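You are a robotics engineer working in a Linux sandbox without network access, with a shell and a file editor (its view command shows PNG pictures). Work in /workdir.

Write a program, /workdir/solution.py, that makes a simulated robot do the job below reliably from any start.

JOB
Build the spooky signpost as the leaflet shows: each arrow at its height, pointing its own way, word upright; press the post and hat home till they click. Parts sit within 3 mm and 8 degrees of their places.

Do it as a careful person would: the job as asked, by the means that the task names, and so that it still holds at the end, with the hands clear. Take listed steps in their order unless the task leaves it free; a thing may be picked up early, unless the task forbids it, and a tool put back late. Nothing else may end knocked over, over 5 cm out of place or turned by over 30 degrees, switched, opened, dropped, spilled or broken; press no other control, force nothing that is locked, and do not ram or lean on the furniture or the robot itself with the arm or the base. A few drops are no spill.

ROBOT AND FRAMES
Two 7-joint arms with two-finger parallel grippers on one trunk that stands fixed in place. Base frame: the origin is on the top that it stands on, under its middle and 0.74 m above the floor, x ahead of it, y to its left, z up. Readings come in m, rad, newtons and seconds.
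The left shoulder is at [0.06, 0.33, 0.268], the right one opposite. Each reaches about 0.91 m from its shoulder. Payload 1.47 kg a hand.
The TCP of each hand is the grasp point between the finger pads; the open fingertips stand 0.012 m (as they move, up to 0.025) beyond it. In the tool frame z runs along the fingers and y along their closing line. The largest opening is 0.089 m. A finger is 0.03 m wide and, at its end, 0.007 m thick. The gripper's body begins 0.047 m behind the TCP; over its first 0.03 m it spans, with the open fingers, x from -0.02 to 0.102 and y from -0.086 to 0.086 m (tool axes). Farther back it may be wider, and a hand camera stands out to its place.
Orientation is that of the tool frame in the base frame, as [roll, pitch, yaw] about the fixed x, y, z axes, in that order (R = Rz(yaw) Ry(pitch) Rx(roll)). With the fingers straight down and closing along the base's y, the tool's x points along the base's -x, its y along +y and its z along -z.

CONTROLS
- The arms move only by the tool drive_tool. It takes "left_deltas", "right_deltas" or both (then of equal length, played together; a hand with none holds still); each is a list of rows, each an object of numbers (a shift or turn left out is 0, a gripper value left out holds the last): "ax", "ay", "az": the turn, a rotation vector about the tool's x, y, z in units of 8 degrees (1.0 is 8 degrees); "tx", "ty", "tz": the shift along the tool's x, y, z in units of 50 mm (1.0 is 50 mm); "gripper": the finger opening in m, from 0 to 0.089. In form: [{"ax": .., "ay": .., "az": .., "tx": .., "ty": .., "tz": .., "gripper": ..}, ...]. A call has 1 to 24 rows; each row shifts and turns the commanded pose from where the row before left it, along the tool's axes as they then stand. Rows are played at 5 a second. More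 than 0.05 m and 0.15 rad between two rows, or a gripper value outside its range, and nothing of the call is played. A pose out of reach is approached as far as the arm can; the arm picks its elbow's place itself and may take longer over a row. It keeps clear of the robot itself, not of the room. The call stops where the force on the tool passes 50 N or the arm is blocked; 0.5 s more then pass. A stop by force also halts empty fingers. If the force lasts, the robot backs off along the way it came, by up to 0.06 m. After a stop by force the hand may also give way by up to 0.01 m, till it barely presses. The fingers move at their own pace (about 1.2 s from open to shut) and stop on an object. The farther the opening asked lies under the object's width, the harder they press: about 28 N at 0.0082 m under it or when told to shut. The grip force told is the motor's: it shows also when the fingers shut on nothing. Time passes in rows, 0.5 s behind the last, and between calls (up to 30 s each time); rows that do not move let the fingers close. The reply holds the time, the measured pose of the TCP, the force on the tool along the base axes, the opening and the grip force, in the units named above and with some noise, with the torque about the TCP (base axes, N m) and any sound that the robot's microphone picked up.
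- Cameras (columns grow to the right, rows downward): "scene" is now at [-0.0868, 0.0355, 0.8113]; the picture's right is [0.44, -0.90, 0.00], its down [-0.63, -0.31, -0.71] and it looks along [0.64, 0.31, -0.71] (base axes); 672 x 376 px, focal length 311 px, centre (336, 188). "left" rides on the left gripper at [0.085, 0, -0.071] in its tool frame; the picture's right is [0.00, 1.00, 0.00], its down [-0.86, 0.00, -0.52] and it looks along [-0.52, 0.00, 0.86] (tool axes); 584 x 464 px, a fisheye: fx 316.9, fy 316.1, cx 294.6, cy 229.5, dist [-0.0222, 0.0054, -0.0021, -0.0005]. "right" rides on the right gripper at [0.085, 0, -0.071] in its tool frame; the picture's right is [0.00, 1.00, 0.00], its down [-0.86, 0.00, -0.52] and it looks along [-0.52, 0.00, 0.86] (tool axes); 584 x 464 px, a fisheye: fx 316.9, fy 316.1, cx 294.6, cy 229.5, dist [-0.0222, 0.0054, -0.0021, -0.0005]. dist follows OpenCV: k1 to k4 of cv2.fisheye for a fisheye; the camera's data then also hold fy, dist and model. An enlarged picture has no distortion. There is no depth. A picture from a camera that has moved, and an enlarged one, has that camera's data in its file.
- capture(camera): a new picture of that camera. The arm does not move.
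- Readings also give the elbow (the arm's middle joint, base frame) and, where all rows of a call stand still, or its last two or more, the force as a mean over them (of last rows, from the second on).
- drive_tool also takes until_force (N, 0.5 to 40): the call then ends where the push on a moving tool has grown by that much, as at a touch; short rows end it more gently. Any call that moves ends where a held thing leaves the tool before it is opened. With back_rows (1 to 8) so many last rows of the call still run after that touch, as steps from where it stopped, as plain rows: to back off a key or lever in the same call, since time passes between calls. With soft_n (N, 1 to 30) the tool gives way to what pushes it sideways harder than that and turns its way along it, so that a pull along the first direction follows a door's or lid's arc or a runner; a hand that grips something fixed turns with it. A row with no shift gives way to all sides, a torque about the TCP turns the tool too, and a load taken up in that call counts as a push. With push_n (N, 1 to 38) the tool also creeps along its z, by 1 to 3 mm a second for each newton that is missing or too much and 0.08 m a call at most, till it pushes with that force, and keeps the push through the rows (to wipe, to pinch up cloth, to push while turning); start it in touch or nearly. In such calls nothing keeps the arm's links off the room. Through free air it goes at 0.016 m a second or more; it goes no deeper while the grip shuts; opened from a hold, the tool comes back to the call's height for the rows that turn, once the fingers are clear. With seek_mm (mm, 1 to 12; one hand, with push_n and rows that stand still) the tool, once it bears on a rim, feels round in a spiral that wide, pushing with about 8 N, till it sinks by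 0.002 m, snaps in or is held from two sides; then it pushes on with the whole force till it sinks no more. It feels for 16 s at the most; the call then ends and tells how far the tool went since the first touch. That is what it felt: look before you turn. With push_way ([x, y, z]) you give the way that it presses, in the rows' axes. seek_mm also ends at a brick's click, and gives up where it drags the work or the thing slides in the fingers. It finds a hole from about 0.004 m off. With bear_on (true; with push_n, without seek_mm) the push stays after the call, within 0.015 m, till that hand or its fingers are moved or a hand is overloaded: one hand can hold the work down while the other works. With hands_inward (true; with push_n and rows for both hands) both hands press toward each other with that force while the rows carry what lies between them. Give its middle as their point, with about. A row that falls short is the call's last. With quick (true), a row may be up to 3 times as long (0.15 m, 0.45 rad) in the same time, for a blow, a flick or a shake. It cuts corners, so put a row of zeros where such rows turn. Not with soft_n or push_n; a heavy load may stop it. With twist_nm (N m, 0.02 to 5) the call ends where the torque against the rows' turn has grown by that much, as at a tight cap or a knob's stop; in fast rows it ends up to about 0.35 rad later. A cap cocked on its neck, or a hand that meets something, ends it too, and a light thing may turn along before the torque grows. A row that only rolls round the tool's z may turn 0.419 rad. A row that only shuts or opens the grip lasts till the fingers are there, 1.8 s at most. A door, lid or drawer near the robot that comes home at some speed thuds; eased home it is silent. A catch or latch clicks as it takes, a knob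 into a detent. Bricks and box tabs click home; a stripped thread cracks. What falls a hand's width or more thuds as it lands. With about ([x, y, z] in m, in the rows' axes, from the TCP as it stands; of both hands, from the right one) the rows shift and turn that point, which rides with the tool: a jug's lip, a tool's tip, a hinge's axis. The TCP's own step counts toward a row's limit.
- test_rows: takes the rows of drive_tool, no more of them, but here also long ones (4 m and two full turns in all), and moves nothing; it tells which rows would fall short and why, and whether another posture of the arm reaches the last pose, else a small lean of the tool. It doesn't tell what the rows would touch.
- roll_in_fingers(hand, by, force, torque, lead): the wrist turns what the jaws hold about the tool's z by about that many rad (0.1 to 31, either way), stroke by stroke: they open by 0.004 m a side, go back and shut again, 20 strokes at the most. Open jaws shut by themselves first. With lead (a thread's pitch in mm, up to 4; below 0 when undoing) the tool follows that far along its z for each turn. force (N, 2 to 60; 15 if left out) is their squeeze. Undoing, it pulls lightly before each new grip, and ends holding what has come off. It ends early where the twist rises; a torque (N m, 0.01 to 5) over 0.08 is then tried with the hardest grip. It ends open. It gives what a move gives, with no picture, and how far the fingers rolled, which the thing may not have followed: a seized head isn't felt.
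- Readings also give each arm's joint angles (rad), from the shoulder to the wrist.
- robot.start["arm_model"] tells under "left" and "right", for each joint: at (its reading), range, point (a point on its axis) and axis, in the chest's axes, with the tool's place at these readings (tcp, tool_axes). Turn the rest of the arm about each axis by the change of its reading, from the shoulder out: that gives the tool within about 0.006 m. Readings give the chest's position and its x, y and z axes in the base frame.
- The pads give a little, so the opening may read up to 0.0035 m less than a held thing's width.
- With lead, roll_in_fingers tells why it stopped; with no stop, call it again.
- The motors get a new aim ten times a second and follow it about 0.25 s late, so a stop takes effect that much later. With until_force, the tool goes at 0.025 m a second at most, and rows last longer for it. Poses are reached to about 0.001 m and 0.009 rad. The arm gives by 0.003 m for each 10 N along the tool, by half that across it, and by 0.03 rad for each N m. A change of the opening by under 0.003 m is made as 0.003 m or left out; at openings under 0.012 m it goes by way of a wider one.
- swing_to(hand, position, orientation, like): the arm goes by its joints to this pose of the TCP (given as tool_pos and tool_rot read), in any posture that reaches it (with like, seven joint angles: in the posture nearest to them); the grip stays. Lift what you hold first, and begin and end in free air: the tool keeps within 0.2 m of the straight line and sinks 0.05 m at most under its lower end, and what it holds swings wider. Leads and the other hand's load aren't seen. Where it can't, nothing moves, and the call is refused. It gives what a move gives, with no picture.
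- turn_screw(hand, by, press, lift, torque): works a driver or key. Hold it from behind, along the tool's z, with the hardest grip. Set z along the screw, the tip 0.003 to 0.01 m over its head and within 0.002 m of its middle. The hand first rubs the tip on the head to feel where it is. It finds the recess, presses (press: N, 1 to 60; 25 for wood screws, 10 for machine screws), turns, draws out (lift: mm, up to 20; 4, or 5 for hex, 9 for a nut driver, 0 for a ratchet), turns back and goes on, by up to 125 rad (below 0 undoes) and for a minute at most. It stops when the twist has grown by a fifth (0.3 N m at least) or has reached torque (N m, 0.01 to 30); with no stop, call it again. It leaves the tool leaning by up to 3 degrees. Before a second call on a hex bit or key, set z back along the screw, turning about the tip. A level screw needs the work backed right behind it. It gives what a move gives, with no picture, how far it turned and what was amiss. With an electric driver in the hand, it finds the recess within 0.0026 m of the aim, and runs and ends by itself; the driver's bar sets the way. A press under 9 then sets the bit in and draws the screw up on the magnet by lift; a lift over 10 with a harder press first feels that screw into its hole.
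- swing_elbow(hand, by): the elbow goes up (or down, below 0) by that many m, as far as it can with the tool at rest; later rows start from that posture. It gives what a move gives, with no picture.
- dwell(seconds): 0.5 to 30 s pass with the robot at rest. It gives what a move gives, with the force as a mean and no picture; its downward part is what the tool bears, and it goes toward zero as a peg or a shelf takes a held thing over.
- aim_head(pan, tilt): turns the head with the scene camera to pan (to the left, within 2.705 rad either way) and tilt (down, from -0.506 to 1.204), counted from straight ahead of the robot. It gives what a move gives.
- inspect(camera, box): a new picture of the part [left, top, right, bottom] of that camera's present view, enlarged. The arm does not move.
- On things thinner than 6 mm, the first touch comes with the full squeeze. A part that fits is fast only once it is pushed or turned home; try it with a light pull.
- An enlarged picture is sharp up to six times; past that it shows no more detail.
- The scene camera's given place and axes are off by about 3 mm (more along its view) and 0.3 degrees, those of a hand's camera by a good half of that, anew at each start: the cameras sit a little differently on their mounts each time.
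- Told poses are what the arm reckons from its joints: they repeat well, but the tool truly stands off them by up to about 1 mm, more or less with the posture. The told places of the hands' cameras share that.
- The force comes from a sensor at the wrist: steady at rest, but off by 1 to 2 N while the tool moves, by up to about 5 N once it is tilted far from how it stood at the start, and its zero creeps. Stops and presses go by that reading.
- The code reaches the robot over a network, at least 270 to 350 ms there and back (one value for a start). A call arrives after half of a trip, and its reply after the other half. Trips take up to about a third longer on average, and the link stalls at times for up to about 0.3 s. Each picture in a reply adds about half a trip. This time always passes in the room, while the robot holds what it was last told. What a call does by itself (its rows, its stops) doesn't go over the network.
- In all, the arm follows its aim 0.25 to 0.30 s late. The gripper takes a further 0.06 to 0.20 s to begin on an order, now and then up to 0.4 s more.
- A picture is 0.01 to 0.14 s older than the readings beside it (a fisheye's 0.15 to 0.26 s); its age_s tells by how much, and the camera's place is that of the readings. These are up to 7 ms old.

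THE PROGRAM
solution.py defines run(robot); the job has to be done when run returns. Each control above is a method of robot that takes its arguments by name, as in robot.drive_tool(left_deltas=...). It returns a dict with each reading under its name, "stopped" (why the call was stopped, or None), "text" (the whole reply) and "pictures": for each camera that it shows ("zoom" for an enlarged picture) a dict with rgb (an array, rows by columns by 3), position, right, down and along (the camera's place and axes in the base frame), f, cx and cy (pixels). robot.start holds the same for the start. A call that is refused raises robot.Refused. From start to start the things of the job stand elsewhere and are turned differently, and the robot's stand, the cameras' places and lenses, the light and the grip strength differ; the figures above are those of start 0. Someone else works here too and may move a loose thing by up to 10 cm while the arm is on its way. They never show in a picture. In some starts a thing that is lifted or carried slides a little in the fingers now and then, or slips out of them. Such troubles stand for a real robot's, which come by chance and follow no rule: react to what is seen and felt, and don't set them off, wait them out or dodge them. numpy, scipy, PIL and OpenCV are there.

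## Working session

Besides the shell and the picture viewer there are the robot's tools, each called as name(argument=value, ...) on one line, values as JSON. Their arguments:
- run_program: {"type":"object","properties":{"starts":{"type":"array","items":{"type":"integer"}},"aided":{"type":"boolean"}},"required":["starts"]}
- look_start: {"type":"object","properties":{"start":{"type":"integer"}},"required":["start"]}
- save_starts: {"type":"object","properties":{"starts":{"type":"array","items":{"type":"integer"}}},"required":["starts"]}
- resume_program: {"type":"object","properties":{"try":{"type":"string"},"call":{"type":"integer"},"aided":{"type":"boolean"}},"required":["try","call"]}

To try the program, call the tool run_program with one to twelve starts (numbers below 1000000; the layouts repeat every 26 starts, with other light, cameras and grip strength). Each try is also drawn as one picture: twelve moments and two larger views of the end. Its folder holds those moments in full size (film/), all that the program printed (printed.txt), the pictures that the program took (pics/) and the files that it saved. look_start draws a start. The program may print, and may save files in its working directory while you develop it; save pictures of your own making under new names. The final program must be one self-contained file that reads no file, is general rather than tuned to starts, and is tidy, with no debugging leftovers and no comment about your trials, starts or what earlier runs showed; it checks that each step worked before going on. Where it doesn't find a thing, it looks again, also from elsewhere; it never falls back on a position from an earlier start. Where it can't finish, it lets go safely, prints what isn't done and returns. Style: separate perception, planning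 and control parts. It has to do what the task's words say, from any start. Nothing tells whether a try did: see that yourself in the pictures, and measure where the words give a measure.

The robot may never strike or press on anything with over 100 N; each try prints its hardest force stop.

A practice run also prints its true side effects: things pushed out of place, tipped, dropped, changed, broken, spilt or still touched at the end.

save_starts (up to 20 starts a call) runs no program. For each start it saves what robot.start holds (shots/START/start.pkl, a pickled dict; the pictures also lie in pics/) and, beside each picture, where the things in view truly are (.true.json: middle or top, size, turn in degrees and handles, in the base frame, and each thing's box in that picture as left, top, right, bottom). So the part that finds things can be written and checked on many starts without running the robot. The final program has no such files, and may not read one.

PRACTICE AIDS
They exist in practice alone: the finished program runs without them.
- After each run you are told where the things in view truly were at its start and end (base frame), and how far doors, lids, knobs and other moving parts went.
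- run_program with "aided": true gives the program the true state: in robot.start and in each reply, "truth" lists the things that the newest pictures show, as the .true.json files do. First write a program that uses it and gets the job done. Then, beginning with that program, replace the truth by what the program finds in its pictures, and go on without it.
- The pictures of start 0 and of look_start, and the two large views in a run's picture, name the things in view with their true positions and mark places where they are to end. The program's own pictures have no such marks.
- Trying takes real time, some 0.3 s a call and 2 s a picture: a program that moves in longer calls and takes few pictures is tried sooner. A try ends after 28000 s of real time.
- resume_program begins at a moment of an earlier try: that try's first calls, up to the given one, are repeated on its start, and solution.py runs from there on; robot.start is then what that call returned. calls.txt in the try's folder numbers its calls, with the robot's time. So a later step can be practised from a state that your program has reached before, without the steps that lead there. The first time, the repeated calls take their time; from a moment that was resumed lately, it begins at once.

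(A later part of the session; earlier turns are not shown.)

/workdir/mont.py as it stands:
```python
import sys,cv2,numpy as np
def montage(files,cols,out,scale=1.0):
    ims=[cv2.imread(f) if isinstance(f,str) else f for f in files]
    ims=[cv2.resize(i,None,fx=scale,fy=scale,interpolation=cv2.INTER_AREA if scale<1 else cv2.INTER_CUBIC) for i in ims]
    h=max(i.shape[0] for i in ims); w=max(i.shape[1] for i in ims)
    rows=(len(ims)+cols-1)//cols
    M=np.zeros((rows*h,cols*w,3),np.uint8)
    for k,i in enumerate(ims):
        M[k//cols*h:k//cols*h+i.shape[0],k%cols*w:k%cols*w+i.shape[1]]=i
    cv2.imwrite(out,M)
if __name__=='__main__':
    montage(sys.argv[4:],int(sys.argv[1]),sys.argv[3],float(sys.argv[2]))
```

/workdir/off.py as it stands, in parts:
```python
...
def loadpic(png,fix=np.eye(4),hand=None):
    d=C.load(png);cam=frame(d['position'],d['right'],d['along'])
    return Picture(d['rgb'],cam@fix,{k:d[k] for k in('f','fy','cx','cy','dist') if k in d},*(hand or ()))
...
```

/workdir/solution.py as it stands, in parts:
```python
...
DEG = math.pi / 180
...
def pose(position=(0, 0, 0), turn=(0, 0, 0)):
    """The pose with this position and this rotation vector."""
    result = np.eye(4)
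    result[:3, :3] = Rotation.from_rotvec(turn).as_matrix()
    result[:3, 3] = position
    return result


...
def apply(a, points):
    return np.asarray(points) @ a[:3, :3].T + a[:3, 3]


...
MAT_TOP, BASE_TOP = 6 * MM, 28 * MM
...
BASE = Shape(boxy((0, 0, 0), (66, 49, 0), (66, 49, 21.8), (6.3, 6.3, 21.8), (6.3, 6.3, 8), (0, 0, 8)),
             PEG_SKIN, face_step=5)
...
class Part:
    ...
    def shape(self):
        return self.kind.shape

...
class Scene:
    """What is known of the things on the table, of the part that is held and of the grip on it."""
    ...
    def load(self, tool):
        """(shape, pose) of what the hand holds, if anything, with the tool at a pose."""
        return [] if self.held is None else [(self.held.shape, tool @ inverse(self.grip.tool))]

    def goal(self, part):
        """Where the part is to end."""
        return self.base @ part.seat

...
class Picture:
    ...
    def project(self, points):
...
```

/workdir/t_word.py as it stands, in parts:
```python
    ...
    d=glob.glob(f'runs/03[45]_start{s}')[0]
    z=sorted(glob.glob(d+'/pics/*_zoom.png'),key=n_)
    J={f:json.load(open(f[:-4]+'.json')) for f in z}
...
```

```bash
cd /workdir && cat > t_data2.py <<'EOF'
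D={
156:[(545,423,50),(587,437,41),(523,397,82,-130),(571,401,112,-40),(566,449,142,50),(518,445,171,140),(544,423,97),(546,423,127),(544,423,157),(545,423,103,-40),(545,423,209)],
157:[(501,345,44),(545,354,41),(477,322,82,-136),(525,321,112,-46),(526,368,142,44),(478,370,171,134),(502,345,97),(502,345,127),(502,345,157),(501,345,103,44),(501,345,209)],
158:[(565,409,50),(608,422,41),(543,384,82,-131),(591,387,112,-41),(587,435,142,49),(539,431,171,140),(566,410,97),(565,410,127),(565,409,157),(565,409,103,50),(565,409,209)],
159:[(533,433,44),(577,441,41),(509,409,82,-135),(557,408,112,-46),(557,456,142,44),(509,457,171,134),(534,433,97),(533,433,127),(532,433,157),(533,433,103,44),(533,433,209)],
163:[(527,441,42),(571,449,41),(501,418,82,-138),(549,416,112,-48),(552,464,142,42),(504,466,171,132),(527,441,97),(526,441,127),(526,441,157),(527,441,103,42),(527,441,209)],
165:[(565,408,45),(609,418,41),(541,384,82,-135),(589,384,112,-45),(589,432,142,45),(541,432,171,135),(565,409,97),(565,408,127),(565,408,157),(565,408,103,45),(565,408,209)],
166:[(565,407,45),(609,417,41),(541,383,82,-135),(589,384,112,-45),(589,431,142,45),(541,431,171,135),(564,408,97),(565,406,127),(565,408,157),(565,407,103,135),(565,407,209)],
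167:[(517,385,47),(560,396,41),(494,360,82,-133),(541,362,112,-43),(540,409,142,46),(492,409,171,136),(516,385,97),(516,385,127),(518,385,157),(517,385,103,136),(517,385,209)],
168:[(520,390,43),(564,399,41),(496,366,82,-136),(544,365,112,-46),(545,413,142,44),(497,414,171,134),(519,389,97),(521,390,127),(520,389,157),(520,390,103,44),(520,390,209)],
169:[(541,404,46),(585,415,41),(517,380,82,-135),(566,381,112,-45),(565,428,142,46),(517,428,171,136),(541,405,97),(541,405,127),(541,404,157),(541,404,103,46),(541,404,209)],
172:[(570,405,45),(614,414,41),(546,380,82,-134),(594,381,112,-45),(594,428,142,45),(546,428,171,135),(570,405,97),(570,405,127),(570,404,157),(570,405,103,45),(570,405,209)],
175:[(523,404,45),(566,414,41),(498,380,82,-136),(546,379,112,-45),(546,427,142,45),(498,428,171,135),(522,404,97),(523,403,127),(522,403,157),(523,404,103,45),(523,404,209)]}
EOF
(echo "import numpy as np"; cat t_data2.py; sed -n '/^G=/,$p' measure.py) | python - | tr '\n' ';'; echo
cat > words.py <<'EOF'
from off import *
from t_data2 import D
n_=lambda p:int(p.split('/')[-1].split('_')[0])
fs=[]
for s,(b,*_) in D.items():
    d=f'runs/037_start{s}'
    z=sorted(glob.glob(d+'/pics/*_zoom.png'),key=n_)
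    J={f:json.load(open(f[:-4]+'.json')) for f in z}
    sc=Scene(); sc.base=pose((b[0]/1e3,b[1]/1e3,MAT_TOP),Z*b[2]*DEG)
    got={}
    for a,c in zip(z,z[1:]):
        if n_(c)!=n_(a)+1 or J[a]['along'][2]<-0.87 or J[a]['f']>1000: continue
        close=loadpic(c); h,w=close.rgb.shape[:2]
        whole=loadpic(a); H,W=whole.rgb.shape[:2]
        px=whole.project(apply(sc.base,BASE.cloud))
        if px.min()<-30 or px[:,0].max()>W+30 or px[:,1].max()>H+30: continue
        if np.linalg.norm(close.eye-apply(sc.base,Z*.1))<0.25: continue
        off=[np.linalg.norm((lambda q:(q.min(0)+q.max(0))/2)(close.project(apply(sc.goal(p),p.shape.cloud)))-(w/2,h/2)) for p in sc.parts]
        k=int(np.argmin(off))
        if off[k]<60: got.setdefault(k,[]).append(c)
    print(s,{sc.parts[k].name.split()[0]:len(v) for k,v in sorted(got.items())})
    for k in (2,4,6,8):
        im=cv2.resize(cv2.rotate(cv2.imread(got[k][-1]),cv2.ROTATE_180),(220,220),interpolation=cv2.INTER_AREA) if k in got else np.zeros((220,220,3),np.uint8)
        cv2.putText(im,str(s),(3,14),0,0.5,(0,255,0),1); fs.append(im)
    fs.append(cv2.resize(cv2.rotate(cv2.imread(z[-2]),cv2.ROTATE_180),(220,220),interpolation=cv2.INTER_AREA))
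montage(fs,10,'v/a.png',0.9)
EOF
python words.py; cmp solution.py runs/037_start175/solution.py && echo "file is the one that ran"
```

```text
156 worst 1.0 mm, 0 deg;157 worst 1.0 mm, 0 deg;158 worst 1.4 mm, 1 deg;159 worst 1.1 mm, 1 deg;163 worst 1.0 mm, 0 deg;165 worst 1.0 mm, 0 deg;166 worst 1.4 mm, 0 deg;167 worst 1.0 mm, 1 deg;168 worst 1.4 mm, 1 deg;169 worst 1.0 mm, 1 deg;172 worst 1.0 mm, 1 deg;175 worst 1.5 mm, 1 deg;
156 {'post': 1, 'pumpkin': 2, 'green': 1, 'first': 1, 'purple': 1, 'second': 1, 'orange': 1, 'third': 1, 'yellow': 1, 'hat': 1}
157 {'post': 1, 'pumpkin': 2, 'green': 1, 'first': 1, 'purple': 1, 'second': 1, 'orange': 1, 'third': 1, 'yellow': 1, 'hat': 1}
158 {'post': 1, 'pumpkin': 2, 'green': 1, 'first': 1, 'purple': 1, 'second': 1, 'orange': 1, 'third': 1, 'yellow': 1, 'hat': 1}
159 {'post': 1, 'pumpkin': 2, 'green': 1, 'first': 1, 'purple': 1, 'second': 1, 'orange': 2, 'yellow': 1, 'hat': 1}
163 {'post': 1, 'pumpkin': 2, 'green': 1, 'first': 1, 'purple': 1, 'second': 1, 'orange': 1, 'third': 1, 'yellow': 1, 'hat': 1}
165 {'post': 1, 'pumpkin': 2, 'green': 1, 'first': 1, 'purple': 1, 'second': 1, 'orange': 1, 'third': 1, 'yellow': 1, 'hat': 1}
166 {'post': 1, 'pumpkin': 2, 'green': 1, 'first': 1, 'purple': 1, 'second': 1, 'orange': 1, 'third': 1, 'yellow': 1, 'hat': 1}
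167 {'post': 1, 'pumpkin': 2, 'green': 1, 'first': 1, 'purple': 1, 'second': 1, 'orange': 2, 'yellow': 1, 'hat': 1}
168 {'post': 1, 'pumpkin': 2, 'green': 1, 'first': 1, 'purple': 1, 'second': 1, 'orange': 1, 'third': 1, 'yellow': 1, 'hat': 1}
169 {'post': 1, 'pumpkin': 2, 'green': 1, 'first': 1, 'purple': 1, 'second': 1, 'orange': 1, 'third': 1, 'yellow': 1, 'hat': 1}
172 {'post': 1, 'pumpkin': 2, 'green': 1, 'first': 1, 'purple': 1, 'second': 1, 'orange': 1, 'third': 1, 'yellow': 1, 'hat': 1}
175 {'pumpkin': 2, 'green': 1, 'first': 3, 'purple': 2, 'second': 1, 'orange': 1, 'third': 1, 'yellow': 1, 'hat': 1}
file is the one that ran
```

View /workdir/v/a.png

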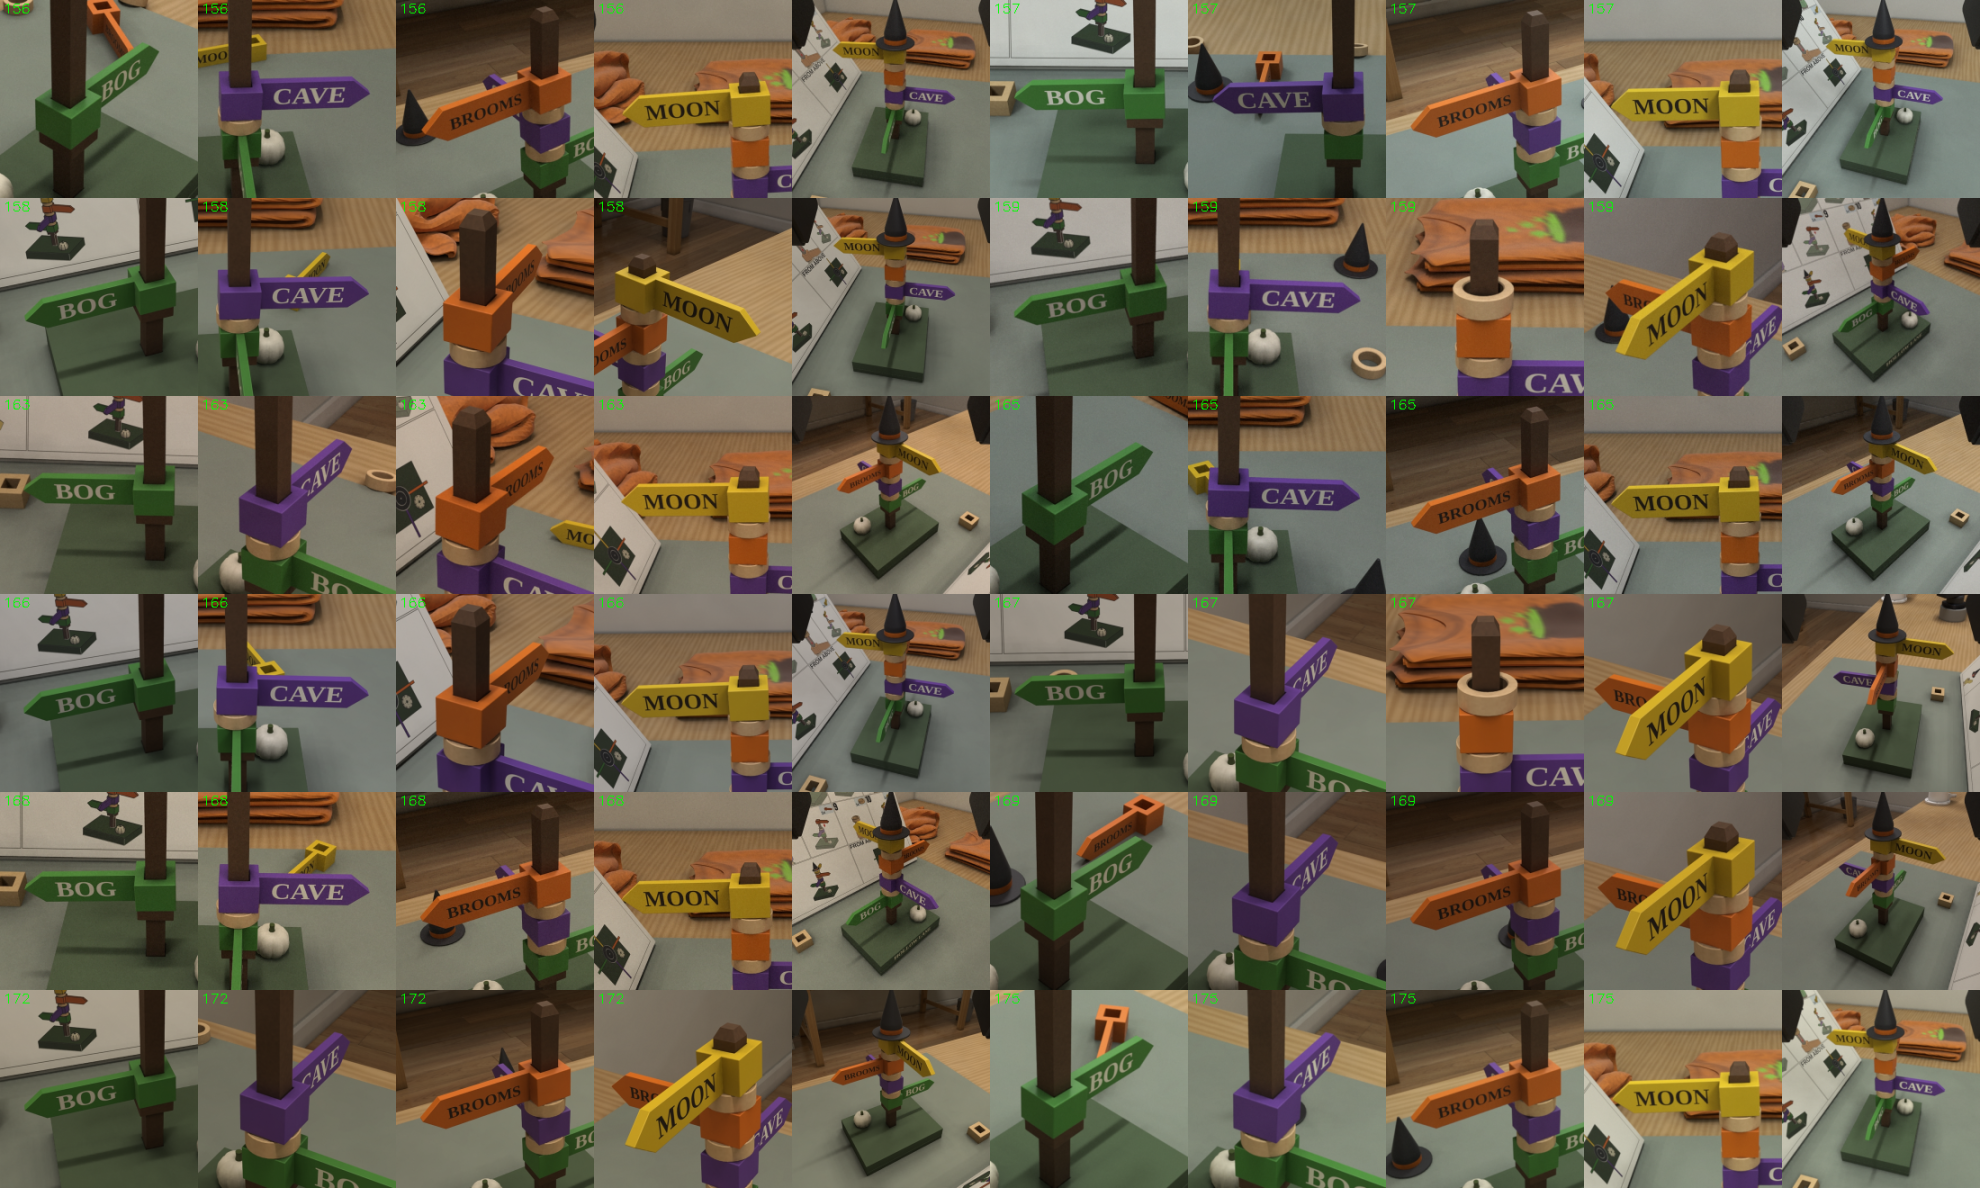

